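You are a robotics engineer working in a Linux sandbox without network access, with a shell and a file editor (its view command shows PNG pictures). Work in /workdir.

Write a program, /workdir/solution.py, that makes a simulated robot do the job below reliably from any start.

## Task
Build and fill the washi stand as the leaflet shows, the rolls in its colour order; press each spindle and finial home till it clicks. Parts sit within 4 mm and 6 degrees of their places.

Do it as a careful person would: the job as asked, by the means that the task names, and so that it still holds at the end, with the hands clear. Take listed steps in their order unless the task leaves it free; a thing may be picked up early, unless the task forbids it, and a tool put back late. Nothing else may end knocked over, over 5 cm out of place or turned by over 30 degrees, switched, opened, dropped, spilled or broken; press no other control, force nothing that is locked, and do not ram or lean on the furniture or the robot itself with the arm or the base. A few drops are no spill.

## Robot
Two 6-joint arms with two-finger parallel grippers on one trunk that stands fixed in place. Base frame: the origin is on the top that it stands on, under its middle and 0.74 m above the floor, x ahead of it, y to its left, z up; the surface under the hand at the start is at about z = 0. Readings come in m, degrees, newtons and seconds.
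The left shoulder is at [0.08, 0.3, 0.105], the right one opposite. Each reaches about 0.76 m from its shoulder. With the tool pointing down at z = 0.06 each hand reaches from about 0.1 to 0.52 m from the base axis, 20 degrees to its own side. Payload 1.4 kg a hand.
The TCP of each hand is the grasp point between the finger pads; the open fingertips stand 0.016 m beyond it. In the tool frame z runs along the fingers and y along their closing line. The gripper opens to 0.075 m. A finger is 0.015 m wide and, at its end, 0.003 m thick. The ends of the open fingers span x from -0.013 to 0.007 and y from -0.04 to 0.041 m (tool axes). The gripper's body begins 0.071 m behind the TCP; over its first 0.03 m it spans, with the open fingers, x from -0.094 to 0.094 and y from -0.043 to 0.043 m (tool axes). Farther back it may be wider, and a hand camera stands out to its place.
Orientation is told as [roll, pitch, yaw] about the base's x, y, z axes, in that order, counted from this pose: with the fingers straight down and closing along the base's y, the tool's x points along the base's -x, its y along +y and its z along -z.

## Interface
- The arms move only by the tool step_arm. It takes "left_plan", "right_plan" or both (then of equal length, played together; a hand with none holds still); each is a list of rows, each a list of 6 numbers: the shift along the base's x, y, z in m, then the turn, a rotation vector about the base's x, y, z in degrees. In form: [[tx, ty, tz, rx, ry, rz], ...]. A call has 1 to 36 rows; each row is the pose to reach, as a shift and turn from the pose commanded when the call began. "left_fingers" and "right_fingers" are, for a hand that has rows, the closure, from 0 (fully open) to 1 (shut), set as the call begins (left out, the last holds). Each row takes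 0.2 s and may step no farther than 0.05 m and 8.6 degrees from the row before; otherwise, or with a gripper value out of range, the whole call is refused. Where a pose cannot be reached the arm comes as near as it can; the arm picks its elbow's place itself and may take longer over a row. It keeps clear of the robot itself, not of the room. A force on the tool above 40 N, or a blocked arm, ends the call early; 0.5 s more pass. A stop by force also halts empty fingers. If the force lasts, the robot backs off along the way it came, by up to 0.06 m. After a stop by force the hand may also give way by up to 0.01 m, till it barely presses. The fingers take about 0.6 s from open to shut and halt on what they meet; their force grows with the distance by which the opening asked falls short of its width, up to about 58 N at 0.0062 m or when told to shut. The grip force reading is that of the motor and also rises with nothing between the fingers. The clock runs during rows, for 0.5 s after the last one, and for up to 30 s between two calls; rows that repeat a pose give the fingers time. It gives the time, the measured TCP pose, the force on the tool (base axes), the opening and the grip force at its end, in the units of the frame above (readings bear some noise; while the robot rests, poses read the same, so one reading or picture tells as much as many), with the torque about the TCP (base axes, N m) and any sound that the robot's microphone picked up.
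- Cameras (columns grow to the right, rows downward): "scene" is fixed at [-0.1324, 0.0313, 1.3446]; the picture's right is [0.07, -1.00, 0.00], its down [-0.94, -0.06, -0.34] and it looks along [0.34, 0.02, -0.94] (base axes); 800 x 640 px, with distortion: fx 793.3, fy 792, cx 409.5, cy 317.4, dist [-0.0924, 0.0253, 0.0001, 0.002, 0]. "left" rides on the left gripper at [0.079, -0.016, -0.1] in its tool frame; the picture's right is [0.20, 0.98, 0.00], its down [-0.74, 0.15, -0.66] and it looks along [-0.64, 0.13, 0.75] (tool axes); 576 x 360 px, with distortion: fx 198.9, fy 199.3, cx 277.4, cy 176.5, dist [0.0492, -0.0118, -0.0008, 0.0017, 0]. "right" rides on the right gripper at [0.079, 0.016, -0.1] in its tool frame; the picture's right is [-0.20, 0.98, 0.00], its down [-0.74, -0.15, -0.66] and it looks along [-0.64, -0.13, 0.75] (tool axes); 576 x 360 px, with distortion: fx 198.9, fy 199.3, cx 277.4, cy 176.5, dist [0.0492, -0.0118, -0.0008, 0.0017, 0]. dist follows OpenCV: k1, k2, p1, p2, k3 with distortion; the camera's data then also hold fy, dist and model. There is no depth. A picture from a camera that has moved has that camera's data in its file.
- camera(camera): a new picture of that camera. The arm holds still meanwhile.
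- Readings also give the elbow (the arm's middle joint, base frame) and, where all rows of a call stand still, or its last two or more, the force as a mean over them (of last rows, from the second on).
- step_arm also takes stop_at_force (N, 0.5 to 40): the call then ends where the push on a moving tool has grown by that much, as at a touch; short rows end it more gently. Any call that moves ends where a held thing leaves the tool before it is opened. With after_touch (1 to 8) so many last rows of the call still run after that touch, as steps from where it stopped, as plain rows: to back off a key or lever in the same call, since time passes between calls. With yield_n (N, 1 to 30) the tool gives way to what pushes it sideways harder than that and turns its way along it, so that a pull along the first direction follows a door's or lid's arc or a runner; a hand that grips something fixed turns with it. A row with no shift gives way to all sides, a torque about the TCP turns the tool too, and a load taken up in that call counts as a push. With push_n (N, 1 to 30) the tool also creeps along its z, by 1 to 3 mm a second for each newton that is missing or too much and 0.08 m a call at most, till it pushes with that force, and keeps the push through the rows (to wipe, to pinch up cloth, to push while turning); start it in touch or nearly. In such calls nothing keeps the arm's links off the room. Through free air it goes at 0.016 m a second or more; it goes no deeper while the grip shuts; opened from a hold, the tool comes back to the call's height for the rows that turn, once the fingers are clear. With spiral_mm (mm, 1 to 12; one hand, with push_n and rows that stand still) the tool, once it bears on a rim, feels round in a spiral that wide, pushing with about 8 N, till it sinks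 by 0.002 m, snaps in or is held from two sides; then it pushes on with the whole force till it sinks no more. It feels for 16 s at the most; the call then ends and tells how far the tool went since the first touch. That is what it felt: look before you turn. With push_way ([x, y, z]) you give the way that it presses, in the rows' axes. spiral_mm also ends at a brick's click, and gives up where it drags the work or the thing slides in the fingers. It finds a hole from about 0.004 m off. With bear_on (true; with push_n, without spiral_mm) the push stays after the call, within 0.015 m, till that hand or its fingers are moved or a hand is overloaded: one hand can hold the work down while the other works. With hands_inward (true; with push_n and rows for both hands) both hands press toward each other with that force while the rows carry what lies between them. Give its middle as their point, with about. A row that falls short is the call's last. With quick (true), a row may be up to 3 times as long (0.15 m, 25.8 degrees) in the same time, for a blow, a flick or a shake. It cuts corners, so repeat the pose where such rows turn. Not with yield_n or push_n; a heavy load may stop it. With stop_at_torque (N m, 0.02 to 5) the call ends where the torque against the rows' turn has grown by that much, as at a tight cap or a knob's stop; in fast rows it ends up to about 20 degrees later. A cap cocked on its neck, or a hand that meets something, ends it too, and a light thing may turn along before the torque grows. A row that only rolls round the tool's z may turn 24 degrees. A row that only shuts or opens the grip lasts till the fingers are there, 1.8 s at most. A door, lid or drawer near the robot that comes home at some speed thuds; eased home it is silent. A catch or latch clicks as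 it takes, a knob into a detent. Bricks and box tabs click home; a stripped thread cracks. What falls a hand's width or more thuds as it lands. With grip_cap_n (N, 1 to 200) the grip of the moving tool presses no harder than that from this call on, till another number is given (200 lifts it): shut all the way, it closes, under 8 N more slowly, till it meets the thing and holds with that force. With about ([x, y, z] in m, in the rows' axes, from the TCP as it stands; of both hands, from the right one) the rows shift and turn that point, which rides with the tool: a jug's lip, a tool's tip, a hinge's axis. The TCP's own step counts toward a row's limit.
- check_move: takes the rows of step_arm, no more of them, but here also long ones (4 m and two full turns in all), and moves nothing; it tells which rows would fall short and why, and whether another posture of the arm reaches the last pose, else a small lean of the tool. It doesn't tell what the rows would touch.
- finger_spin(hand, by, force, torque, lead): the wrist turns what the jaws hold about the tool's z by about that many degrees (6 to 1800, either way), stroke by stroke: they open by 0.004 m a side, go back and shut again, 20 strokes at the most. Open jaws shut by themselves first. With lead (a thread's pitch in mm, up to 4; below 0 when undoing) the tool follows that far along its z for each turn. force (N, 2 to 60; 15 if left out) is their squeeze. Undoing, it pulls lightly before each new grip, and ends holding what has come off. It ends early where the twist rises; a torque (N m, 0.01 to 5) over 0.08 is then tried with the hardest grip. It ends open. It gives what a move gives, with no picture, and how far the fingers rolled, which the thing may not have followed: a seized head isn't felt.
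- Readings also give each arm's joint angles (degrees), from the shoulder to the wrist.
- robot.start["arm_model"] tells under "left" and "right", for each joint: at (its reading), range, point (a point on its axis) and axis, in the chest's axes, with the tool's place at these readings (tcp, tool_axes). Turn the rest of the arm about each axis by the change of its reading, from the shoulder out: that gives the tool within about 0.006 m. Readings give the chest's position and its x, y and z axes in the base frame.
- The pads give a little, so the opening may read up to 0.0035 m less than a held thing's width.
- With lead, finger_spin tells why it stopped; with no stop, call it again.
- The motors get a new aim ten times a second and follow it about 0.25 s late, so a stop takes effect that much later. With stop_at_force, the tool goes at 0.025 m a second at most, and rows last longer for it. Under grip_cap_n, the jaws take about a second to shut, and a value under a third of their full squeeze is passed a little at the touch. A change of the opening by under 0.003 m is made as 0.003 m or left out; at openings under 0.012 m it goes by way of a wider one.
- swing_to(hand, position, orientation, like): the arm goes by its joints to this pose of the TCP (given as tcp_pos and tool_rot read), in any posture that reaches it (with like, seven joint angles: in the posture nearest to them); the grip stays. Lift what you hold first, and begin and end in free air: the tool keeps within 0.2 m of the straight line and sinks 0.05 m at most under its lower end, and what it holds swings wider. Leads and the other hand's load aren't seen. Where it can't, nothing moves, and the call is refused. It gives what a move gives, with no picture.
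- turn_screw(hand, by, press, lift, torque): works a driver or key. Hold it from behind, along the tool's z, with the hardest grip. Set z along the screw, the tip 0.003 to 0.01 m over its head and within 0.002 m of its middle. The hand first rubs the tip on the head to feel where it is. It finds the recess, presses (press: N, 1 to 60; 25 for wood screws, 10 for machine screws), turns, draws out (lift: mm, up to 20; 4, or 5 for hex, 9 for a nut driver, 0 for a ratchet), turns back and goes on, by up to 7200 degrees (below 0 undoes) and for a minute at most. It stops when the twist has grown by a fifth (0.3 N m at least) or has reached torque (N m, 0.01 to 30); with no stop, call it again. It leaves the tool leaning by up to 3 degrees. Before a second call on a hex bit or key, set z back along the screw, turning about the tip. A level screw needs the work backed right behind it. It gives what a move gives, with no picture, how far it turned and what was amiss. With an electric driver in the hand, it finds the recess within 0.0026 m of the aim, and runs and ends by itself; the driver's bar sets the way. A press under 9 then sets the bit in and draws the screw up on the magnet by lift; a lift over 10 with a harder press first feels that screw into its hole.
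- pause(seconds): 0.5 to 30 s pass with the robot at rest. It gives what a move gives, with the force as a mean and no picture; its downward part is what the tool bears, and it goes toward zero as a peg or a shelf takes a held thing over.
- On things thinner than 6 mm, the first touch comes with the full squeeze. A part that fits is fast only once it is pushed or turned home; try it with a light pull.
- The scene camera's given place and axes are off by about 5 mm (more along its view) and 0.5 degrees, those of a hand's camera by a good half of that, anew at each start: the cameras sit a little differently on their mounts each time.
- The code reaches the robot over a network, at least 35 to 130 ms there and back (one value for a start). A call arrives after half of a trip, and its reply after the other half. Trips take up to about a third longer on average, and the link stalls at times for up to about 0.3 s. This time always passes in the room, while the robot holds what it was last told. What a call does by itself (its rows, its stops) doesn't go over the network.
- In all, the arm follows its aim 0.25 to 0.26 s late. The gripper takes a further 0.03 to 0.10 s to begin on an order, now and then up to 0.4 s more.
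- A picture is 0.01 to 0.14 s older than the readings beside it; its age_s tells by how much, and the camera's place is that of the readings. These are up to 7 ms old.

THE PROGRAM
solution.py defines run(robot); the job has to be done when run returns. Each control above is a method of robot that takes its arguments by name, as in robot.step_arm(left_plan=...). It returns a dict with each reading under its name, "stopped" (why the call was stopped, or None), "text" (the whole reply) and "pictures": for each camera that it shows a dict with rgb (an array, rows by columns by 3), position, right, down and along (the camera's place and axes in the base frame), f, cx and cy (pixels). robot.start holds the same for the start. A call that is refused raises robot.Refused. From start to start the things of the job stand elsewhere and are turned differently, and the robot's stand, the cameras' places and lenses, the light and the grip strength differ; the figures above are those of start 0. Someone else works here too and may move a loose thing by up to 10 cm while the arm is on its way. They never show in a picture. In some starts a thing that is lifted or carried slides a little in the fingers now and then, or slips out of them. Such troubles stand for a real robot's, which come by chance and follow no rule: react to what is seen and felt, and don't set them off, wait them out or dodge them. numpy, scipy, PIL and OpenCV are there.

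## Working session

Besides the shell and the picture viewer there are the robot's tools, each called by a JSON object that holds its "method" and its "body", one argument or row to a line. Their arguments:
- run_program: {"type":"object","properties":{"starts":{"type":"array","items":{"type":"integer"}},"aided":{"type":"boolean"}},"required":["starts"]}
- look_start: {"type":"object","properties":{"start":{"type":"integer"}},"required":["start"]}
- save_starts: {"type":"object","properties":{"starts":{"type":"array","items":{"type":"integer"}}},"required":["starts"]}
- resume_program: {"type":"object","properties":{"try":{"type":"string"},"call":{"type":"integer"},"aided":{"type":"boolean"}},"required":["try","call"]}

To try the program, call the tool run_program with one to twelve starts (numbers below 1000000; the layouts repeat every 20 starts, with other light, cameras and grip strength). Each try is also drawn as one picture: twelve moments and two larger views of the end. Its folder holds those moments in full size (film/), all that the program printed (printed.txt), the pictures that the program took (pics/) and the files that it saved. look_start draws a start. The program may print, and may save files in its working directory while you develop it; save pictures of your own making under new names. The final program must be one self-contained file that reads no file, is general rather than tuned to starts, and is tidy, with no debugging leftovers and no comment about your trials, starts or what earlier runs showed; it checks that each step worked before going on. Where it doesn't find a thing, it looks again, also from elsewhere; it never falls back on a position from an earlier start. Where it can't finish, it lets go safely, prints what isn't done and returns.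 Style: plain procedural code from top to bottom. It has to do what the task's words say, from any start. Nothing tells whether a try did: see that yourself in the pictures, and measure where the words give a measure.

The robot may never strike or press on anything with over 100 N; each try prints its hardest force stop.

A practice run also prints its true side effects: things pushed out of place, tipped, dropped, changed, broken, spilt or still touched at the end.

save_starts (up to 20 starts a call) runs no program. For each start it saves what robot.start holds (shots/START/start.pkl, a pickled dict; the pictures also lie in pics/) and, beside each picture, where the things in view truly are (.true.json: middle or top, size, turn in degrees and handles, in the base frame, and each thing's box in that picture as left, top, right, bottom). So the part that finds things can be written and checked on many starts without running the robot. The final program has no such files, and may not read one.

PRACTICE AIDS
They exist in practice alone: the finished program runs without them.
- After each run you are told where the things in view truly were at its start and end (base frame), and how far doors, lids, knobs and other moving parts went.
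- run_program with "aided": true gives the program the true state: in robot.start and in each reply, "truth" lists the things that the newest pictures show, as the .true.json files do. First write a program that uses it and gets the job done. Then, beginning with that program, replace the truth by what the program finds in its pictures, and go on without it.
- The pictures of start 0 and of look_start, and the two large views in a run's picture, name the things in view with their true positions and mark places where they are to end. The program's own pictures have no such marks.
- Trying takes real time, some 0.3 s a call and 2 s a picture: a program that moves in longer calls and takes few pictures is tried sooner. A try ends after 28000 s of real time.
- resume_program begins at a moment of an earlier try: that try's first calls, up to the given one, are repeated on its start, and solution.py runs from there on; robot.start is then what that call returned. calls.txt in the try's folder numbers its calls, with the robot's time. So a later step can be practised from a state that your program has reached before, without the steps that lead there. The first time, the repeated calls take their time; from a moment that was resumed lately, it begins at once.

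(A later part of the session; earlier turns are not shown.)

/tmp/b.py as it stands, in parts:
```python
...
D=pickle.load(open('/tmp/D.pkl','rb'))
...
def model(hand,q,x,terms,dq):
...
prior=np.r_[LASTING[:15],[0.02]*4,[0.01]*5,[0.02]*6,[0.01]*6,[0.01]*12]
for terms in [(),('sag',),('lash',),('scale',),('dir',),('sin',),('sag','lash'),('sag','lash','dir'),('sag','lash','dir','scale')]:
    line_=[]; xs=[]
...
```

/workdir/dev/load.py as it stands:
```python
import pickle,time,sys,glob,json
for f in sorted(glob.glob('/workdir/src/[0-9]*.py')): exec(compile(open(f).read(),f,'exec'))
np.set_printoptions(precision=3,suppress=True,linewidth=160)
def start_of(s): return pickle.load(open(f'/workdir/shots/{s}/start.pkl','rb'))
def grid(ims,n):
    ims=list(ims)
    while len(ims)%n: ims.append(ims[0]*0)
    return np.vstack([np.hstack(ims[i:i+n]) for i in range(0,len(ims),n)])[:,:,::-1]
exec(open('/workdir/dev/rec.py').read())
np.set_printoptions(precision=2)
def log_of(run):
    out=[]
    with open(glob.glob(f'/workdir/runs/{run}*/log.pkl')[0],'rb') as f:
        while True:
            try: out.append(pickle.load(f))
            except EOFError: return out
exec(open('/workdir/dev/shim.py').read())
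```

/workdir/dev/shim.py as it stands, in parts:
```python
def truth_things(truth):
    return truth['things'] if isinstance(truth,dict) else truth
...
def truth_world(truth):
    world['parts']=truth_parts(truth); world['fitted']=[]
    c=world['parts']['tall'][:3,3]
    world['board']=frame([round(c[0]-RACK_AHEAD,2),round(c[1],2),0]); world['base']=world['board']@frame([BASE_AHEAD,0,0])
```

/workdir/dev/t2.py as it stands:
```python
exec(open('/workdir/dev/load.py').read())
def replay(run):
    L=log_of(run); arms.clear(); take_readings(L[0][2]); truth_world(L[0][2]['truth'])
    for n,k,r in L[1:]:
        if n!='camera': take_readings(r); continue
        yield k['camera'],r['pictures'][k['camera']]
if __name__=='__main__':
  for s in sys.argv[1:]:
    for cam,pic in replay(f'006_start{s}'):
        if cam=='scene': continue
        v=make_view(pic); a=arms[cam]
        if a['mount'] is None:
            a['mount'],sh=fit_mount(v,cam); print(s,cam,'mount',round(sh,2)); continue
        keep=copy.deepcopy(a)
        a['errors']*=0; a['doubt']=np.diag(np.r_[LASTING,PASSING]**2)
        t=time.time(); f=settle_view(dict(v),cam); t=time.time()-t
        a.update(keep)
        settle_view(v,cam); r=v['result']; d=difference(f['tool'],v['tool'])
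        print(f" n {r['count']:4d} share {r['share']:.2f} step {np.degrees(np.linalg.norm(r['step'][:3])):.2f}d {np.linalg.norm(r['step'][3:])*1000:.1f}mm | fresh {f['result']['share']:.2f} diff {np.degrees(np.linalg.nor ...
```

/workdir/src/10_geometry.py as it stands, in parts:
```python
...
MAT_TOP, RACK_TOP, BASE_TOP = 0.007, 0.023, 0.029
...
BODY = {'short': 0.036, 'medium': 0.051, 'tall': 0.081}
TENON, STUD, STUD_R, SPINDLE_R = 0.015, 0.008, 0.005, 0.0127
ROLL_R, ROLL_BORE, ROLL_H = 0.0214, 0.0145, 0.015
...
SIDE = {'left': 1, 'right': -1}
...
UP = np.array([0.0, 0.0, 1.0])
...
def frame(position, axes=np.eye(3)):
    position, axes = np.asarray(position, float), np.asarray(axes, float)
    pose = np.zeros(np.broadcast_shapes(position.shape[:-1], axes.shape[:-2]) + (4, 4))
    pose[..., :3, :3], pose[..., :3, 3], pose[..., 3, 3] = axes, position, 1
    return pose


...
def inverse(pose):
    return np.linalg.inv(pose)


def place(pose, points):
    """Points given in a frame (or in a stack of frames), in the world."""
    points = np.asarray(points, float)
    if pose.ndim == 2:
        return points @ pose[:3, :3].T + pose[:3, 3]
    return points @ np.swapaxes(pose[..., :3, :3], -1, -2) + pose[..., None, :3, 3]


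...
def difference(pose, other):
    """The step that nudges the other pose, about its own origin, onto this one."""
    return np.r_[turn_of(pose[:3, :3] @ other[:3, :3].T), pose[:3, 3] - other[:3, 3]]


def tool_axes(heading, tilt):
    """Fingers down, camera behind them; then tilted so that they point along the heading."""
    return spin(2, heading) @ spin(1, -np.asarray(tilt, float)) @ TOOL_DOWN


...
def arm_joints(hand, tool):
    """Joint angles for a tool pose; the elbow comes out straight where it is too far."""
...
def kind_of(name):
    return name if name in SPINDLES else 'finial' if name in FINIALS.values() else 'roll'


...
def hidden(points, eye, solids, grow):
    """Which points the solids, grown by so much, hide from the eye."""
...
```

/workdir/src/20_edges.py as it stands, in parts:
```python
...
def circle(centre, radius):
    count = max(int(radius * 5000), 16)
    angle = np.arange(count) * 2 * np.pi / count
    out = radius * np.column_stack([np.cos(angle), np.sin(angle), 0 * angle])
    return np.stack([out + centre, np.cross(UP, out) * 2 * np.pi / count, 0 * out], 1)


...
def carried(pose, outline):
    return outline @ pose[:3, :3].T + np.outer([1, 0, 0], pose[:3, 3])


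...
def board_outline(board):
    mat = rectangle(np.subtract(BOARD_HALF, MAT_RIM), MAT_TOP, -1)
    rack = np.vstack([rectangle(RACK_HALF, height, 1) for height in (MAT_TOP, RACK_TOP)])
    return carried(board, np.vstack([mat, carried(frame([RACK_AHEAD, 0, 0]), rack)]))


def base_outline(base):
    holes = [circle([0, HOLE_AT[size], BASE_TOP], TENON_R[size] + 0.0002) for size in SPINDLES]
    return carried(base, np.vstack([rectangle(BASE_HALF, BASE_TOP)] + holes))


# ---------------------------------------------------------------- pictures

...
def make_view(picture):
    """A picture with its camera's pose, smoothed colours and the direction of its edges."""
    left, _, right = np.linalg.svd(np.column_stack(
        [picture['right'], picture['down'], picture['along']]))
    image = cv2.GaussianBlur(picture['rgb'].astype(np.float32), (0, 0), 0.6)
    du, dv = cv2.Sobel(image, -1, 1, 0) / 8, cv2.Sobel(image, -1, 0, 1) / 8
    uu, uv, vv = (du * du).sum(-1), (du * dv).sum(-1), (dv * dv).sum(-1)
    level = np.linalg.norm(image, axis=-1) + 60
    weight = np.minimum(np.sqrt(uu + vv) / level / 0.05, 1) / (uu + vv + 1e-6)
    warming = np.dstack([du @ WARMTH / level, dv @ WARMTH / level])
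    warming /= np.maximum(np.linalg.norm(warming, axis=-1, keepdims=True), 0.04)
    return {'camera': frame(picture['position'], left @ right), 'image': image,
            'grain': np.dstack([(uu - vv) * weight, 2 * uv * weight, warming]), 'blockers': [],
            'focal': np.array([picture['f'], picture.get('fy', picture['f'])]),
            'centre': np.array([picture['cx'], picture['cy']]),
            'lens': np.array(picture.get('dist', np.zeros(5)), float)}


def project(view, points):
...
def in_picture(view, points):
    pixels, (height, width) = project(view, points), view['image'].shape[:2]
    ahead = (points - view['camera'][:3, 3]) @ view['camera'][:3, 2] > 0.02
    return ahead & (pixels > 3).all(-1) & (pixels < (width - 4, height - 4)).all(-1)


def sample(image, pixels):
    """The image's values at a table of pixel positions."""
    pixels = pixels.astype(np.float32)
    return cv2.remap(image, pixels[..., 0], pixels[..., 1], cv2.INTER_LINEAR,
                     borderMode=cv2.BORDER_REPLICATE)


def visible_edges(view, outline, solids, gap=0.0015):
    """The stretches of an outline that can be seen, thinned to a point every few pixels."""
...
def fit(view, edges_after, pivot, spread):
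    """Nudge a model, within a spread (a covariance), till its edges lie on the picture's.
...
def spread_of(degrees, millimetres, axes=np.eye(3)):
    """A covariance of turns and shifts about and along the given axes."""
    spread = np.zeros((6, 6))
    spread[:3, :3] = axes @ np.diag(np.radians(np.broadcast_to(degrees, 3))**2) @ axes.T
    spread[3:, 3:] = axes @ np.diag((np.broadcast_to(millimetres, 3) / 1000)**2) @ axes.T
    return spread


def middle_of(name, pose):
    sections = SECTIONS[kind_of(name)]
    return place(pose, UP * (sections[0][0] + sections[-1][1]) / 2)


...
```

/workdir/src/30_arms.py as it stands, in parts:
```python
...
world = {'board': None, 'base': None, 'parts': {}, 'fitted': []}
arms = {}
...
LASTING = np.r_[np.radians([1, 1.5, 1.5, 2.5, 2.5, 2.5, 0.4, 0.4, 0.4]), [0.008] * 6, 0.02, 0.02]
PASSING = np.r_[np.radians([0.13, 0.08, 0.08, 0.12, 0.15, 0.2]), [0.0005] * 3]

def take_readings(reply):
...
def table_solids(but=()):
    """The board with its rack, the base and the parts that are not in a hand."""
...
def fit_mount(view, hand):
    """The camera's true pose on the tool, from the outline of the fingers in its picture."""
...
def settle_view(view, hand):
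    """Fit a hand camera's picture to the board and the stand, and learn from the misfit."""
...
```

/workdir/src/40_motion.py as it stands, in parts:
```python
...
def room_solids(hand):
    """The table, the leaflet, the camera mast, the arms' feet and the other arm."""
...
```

View /workdir/v/a.png

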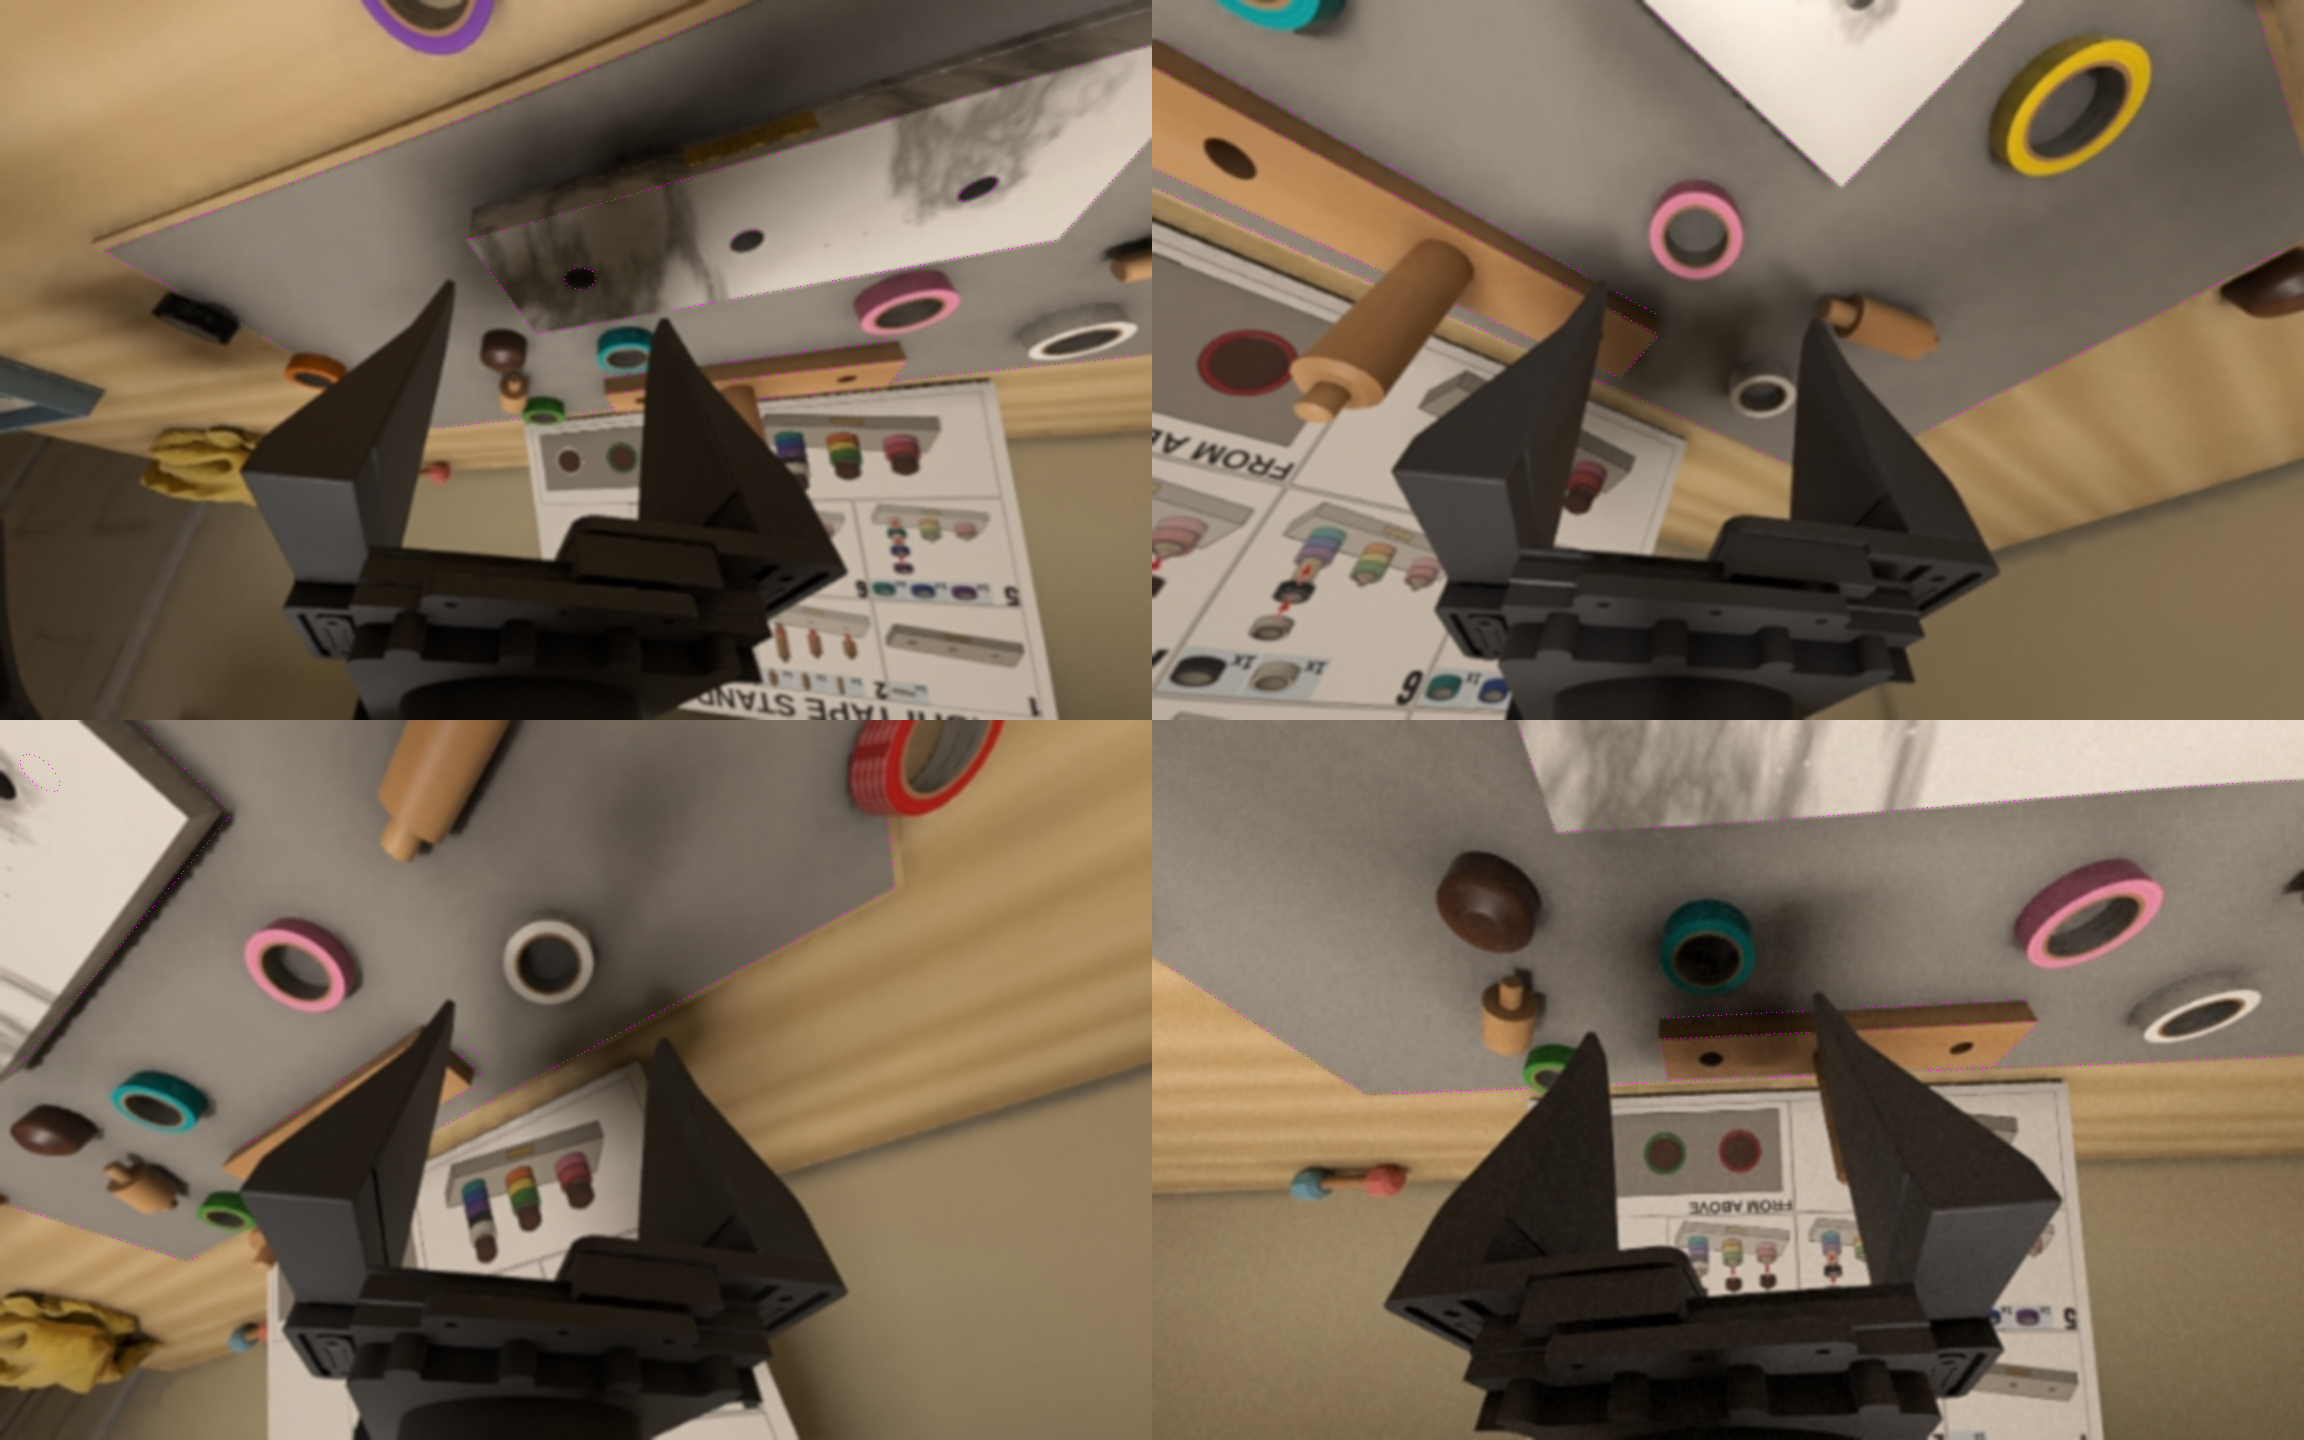

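```bash
cd /workdir; python3 - <<'E'
s=open('/tmp/b.py').read()
s=s[:s.index('for terms in')]+'''
for terms in [(),('dir',),('sag','lash','dir')]:
    print(terms); xs=[]
    for (s,h),V in D.items():
        dqs=[v['q']-p['q'] for v,p in zip(V,[{'q':arm_joints(h,frame([0.22,0.35*SIDE[h],0.15],tool_axes(0,0.3)))}]+V)]
        dqs=[d for d,v in zip(dqs,V) if v['count']>350 and v['share']>0.76]; V=[v for v in V if v['count']>350 and v['share']>0.76]
        Ws=[np.linalg.cholesky(np.linalg.inv(np.linalg.inv(v['told']+1e2*np.eye(6))*2+spread_of(0.08,0.4))).T for v in V]
        def res(x): return np.r_[np.concatenate([W@difference(model(h,v['q'],x*prior,terms,dq),v['tool']) for v,W,dq in zip(V,Ws,dqs)]),x]
        r=least_squares(res,np.zeros(len(prior)),loss='soft_l1',max_nfev=30)
        d=np.array([difference(model(h,v['q'],r.x*prior,terms,dq),v['tool']) for v,dq in zip(V,dqs)])
        print(s,h,(np.linalg.norm(d[:,3:],axis=1)*1000).round(1),np.degrees(np.linalg.norm(d[:,:3],axis=1)).round(1)); xs.append(r.x*prior)
    if 'dir' in terms: print(np.degrees(np.array(xs)[:,30:36]))
'''
open('/tmp/b.py','w').write(s)
E
python3 /tmp/b.py
```

```text
()
20 left [0.4 0.9 0.6 2.7 4.1 0.5 0.5 0.1 1.1 0.7] [0.4 0.2 0.7 0.6 0.9 0.3 0.4 0.4 0.1 0.4]
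20 right [1.6 2.9 0.3 1.2 1.4 0.5 4.6] [0.5 0.3 0.1 0.3 0.1 0.3 1. ]
21 left [1.4 0.2 0.4 2.4 2.5 0.7 1.4 1.2 1.2] [0.3 0.2 0.5 0.5 0.7 0.3 0.1 0.2 0.1]
21 right [1.6 0.9 0.3 2.1 0.4 1.  2.  1.7] [0.4 0.5 0.3 0.5 0.2 0.1 0.7 1.1]
27 left [1.2 0.6 0.6 3.  4.9 0.5 1.3 2.4 0.1] [0.2 0.3 0.7 0.3 0.4 0.1 0.4 0.3 0.9]
27 right [0.2 1.4 0.3 0.9 1.4 8.3 4.1] [0.2 0.2 0.1 0.2 0.2 1.  1.2]
29 left [0.6 0.4 1.7 0.6 1.4 0.7 0.7 0.5 0.6 0.8 0.8] [0.1 0.4 0.4 0.5 0.6 0.1 0.1 0.2 0.2 0.2 0.4]
29 right [0.3 0.3 1.3 0.3 1.2 0.4 1.9] [0.  0.2 0.3 0.2 0.2 0.1 0.2]
('dir',)
20 left [0.3 0.5 0.7 2.1 3.6 0.5 0.7 0.5 1.3 0.4] [0.3 0.1 0.7 0.5 1.  0.3 0.4 0.2 0.2 0.3]
20 right [1.6 2.9 0.4 1.2 1.2 0.5 4.7] [0.3 0.2 0.1 0.3 0.1 0.2 0.9]
21 left [1.4 0.4 0.4 2.5 1.1 0.5 1.3 0.9 0.9] [0.3 0.2 0.3 0.3 0.4 0.1 0.2 0.3 0.1]
21 right [1.1 1.4 0.2 2.  0.7 0.4 0.9 0.8] [0.3 0.4 0.4 0.6 0.1 0.3 0.4 1.1]
27 left [1.3 0.7 0.5 2.  3.4 0.8 0.4 0.9 1.3] [0.4 0.3 0.4 0.2 0.3 0.2 0.3 0.3 0.5]
27 right [0.3 0.7 0.4 0.5 0.9 9.5 4.1] [0.1 0.1 0.  0.1 0.  1.2 1.1]
29 left [0.6 0.2 1.7 0.6 1.4 0.8 0.8 0.6 0.6 0.6 0.6] [0.1 0.4 0.4 0.4 0.6 0.1 0.2 0.1 0.1 0.1 0.5]
29 right [0.6 0.4 0.8 0.3 0.7 0.5 1. ] [0.  0.1 0.1 0.1 0.2 0.1 0.1]
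[[-0.1  -0.05  0.   -0.09 -0.03 -0.06]
 [ 0.02 -0.13 -0.3  -0.17  0.1  -0.01]
 [-0.05  0.27  0.15 -0.11 -0.05 -0.06]
 [-0.02  0.23  0.13 -0.16 -0.02 -0.08]
 [-0.14  0.07 -0.12 -0.16 -0.13 -0.05]
 [-0.1   0.14  0.08  0.01  0.02  0.02]
 [-0.03 -0.04 -0.04 -0.03 -0.06 -0.03]
 [-0.06  0.06  0.03 -0.03 -0.06 -0.07]]
('sag', 'lash', 'dir')
20 left [0.4 0.5 0.9 0.8 2.2 0.6 1.6 0.3 1.3 0.4] [0.3 0.1 0.5 0.2 0.5 0.2 0.5 0.1 0.3 0.5]
20 right [1.5 2.8 0.6 1.1 0.4 0.6 0.9] [0.2 0.3 0.1 0.3 0.1 0.4 0.6]
21 left [1.1 0.4 0.5 2.6 1.4 0.7 0.9 0.7 0.8] [0.2 0.1 0.2 0.3 0.3 0.1 0.3 0.3 0.2]
21 right [1.1 0.8 0.3 1.7 0.6 0.8 0.6 0.4] [0.3 0.3 0.4 0.2 0.2 0.2 0.4 1. ]
27 left [1.1 0.6 0.5 1.7 1.2 0.6 0.2 0.3 0.4] [0.3 0.2 0.1 0.3 0.3 0.1 0.1 0.3 0.4]
27 right [0.1 0.3 0.2 0.2 0.9 9.4 4.4] [0.1 0.  0.1 0.  0.1 1.1 1.1]
29 left [0.2 0.7 1.5 0.6 1.4 0.6 0.3 0.7 0.7 0.3 0.7] [0.1 0.2 0.5 0.4 0.5 0.  0.1 0.1 0.1 0.1 0.4]
29 right [0.6 0.4 0.9 0.2 0.8 0.4 0.5] [0.  0.1 0.1 0.1 0.2 0.1 0.1]
[[-0.06 -0.16 -0.02  0.01  0.03 -0.1 ]
 [ 0.01  0.41 -0.23 -0.15  0.13  0.01]
 [-0.06  0.18  0.13 -0.08 -0.02 -0.07]
 [-0.04  0.31  0.21 -0.42 -0.01 -0.1 ]
 [-0.09  0.1  -0.03  0.01 -0.13 -0.05]
 [-0.09  0.06  0.01  0.03 -0.09  0.01]
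 [-0.03 -0.01 -0.    0.06 -0.03 -0.05]
 [-0.06  0.06  0.02  0.01 -0.04 -0.07]]
```

```bash
cd /workdir; python3 - <<'E'
p='src/20_edges.py'; s=open(p).read()
s=s.replace("for height in (MAT_TOP, RACK_TOP)])","for height in (MAT_TOP + 0.001, RACK_TOP)])")
open(p,'w').write(s)
p='src/30_arms.py'; s=open(p).read()
s=s.replace("PASSING = np.r_[np.radians([0.13, 0.08, 0.08, 0.12, 0.15, 0.2]), [0.0005] * 3]","PASSING = np.r_[np.radians([0.15, 0.15, 0.2, 0.3, 0.3, 0.3]), [0.0008] * 3]")
open(p,'w').write(s)
E
cat > /tmp/a.py <<'E'
exec(open('/workdir/dev/t2.py').read().split("if __name__")[0])
def mat_colour(v):
    g=np.stack(np.meshgrid(np.linspace(-.145,.145,25),np.linspace(-.325,.325,50),[MAT_TOP+.001]),-1).reshape(-1,3); P=place(world['board'],g)
    P=P[in_picture(v,P)&~hidden(P,v['camera'][:3,3],v['blockers']+table_solids()[1:],0.004)]
    if len(P)<20: return None
    c=sample(v['image'],project(v,P)[None])[0]; return np.median(c,0)
def table_colour(v):
    g=np.stack(np.meshgrid(np.linspace(-.3,.16,25),np.linspace(-.45,.45,50),[0.001]),-1).reshape(-1,3); P=place(world['board'],g)
    P=P[in_picture(v,P)&~hidden(P,v['camera'][:3,3],v['blockers']+table_solids(),0.004)]
    if len(P)<20: return None
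    return np.median(sample(v['image'],project(v,P)[None])[0],0)
C={}
def collect(v,cam,truth):
    m=mat_colour(v)
    if m is None: return
    eye=v['camera'][:3,3]; loc=np.exp(cv2.GaussianBlur(np.log(np.maximum(v['image'].mean(-1),0.35*m.mean())),(0,0),25))
    C.setdefault('mat',[]).append(np.r_[m,1,cam=='scene'])
    t=table_colour(v)
    if t is not None: C.setdefault('table',[]).append(np.r_[t/m*128,1,cam=='scene'])
    for n,p in world['parts'].items():
        tt=[t for t in truth_things(truth) if np.linalg.norm(np.array(t['centre'])-middle_of(n,p))<0.002][0]
        if 0<tt['tilt']<80 or (cam!='scene' and np.linalg.norm(p[:3,3]-eye)>0.25): continue
        k=kind_of(n)
        if k=='roll': S={n:circle(UP*ROLL_H/2,0.0188)[:,0],n+' side':circle(0*UP,ROLL_R)[:,0]}
        elif k=='finial': S={'finial':np.vstack([circle(UP*.0195,0.0126)[:,0],circle(UP*.009,0.017)[:,0]])}
        else: S={'spindle':np.vstack([circle(UP*BODY[n]*f,SPINDLE_R)[:,0] for f in (.3,.5,.7)])}
        for key,P in S.items():
            P=place(p,P); P=P[in_picture(v,P)&~hidden(P,eye,v['blockers'],0.003)&~hidden(P,eye,table_solids(),-0.0003)]
            if len(P)<25: continue
            c=np.median(sample(v['image'],project(v,P)[None])[0],0); l=np.median(sample(loc,project(v,P)[None])[0])
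            C.setdefault(key,[]).append(np.r_[c/m*128,c.mean()/l,cam=='scene'])
def settle_scene(v):
    o=np.vstack([board_outline(world['board']),base_outline(world['base'])]); e=visible_edges(v,o,table_solids())
    r=fit(v,lambda M:carried(M,e),world['board'][:3,3],spread_of([.5,.5,.6],[14,14,10])); v['camera']=inverse(r['motion'])@v['camera']; return r
for s in (20,21,27,29):
    T=log_of(f'006_start{s}')[0][2]['truth']
    for cam,pic in replay(f'006_start{s}'):
        v=make_view(pic)
        if cam=='scene': settle_scene(v); collect(v,cam,T); continue
        a=arms[cam]
        if a['mount'] is None: a['mount'],sh=fit_mount(v,cam); continue
        settle_view(v,cam); collect(v,cam,T)
sh=[]
for s in range(20):
    T=json.load(open(f'shots/{s}/pics/000_scene.true.json')); truth_world(T); st=start_of(s); v=make_view(st['pictures']['scene']); arms.clear(); take_readings(st)
    v['blockers']=room_solids('left')[6:]+room_solids('right')[6:]
    sh.append(settle_scene(v)['share']); collect(v,'scene',T)
print(np.round(sh,2))
for k,c in sorted(C.items()):
    c=np.array(c); f=np.column_stack([np.log((c[:,0]+15)/(c[:,1]+15)),np.log((c[:,2]+15)/(c[:,1]+15)),c[:,3]]); q=np.percentile(f,[4,50,96],axis=0)
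    print(f'{k:12s}',len(c),np.median(c[:,:3],0).round().astype(int),'r/g',q[:,0],'b/g',q[:,1],'rel',q[:,2])
pickle.dump(C,open('/tmp/C.pkl','wb'))
E
python3 /tmp/a.py
```

```text
[0.93 0.95 0.91 0.99 0.91 0.9  0.91 0.97 0.95 0.96 0.96 0.9  0.9  0.91 0.98 0.96 0.94 0.94 0.9  0.92]
black        23 [31 27 21] r/g [0.02 0.14 0.19] b/g [-0.23 -0.13  0.03] rel [0.17 0.24 0.4 ]
black side   21 [34 27 23] r/g [-0.01  0.05  0.17] b/g [-0.37 -0.07  0.05] rel [0.15 0.29 0.59]
blue         23 [ 40  74 147] r/g [-0.55 -0.29 -0.16] b/g [0.48 0.64 0.81] rel [0.55 0.76 1.05]
blue side    19 [36 47 85] r/g [-0.27 -0.17 -0.11] b/g [0.33 0.43 0.58] rel [0.36 0.47 0.63]
finial       84 [71 52 40] r/g [0.04 0.24 0.29] b/g [-0.3  -0.2  -0.02] rel [0.38 0.5  0.71]
green        31 [ 78 129  65] r/g [-0.56 -0.44 -0.31] b/g [-0.76 -0.6  -0.44] rel [0.55 0.8  1.02]
green side   31 [40 66 31] r/g [-0.51 -0.37 -0.31] b/g [-0.68 -0.54 -0.39] rel [0.29 0.42 0.56]
mat          123 [138 130 116] r/g [0.03 0.06 0.1 ] b/g [-0.14 -0.1  -0.08] rel [1. 1. 1.]
orange       20 [174 106  44] r/g [0.01 0.45 0.54] b/g [-1.29 -0.73 -0.14] rel [0.69 0.89 1.05]
orange side  20 [100  59  23] r/g [0.09 0.44 0.56] b/g [-0.88 -0.66 -0.01] rel [0.48 0.61 0.86]
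pink         45 [193 140 168] r/g [0.23 0.34 0.43] b/g [0.11 0.18 0.24] rel [0.92 1.38 1.72]
pink side    44 [98 63 76] r/g [0.28 0.37 0.41] b/g [0.07 0.14 0.18] rel [0.48 0.68 0.85]
purple       22 [106  69 127] r/g [0.   0.36 0.42] b/g [0.03 0.54 0.66] rel [0.4  0.76 0.96]
purple side  18 [59 40 64] r/g [0.   0.29 0.4 ] b/g [-0.    0.28  0.46] rel [0.31 0.52 0.76]
red          21 [144  48  43] r/g [0.68 0.93 1.23] b/g [-0.12 -0.08 -0.04] rel [0.68 0.73 0.86]
red side     19 [99 50 48] r/g [0.5  0.56 0.64] b/g [-0.16 -0.03 -0.01] rel [0.5  0.63 0.76]
spindle      116 [139 111  83] r/g [0.14 0.21 0.25] b/g [-0.33 -0.28 -0.2 ] rel [0.74 0.99 1.21]
table        120 [164 146 114] r/g [0.08 0.11 0.14] b/g [-0.27 -0.24 -0.14] rel [1. 1. 1.]
teal         34 [ 46 133 142] r/g [-1.62 -0.89 -0.53] b/g [-0.03  0.06  0.08] rel [0.59 0.88 1.07]
teal side    33 [30 74 77] r/g [-0.91 -0.69 -0.55] b/g [-0.06  0.03  0.05] rel [0.32 0.48 0.6 ]
white        40 [204 209 216] r/g [-0.08 -0.02  0.03] b/g [-0.05  0.02  0.07] rel [1.35 1.69 2.  ]
white side   37 [106 106 104] r/g [-0.02  0.01  0.03] b/g [-0.05 -0.01  0.01] rel [0.74 0.86 0.98]
yellow       14 [196 180  58] r/g [0.07 0.1  0.15] b/g [-1.64 -0.97 -0.87] rel [1.06 1.24 1.39]
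yellow side  13 [121 107  44] r/g [0.08 0.1  0.14] b/g [-0.82 -0.65 -0.61] rel [0.63 0.74 0.85]
```

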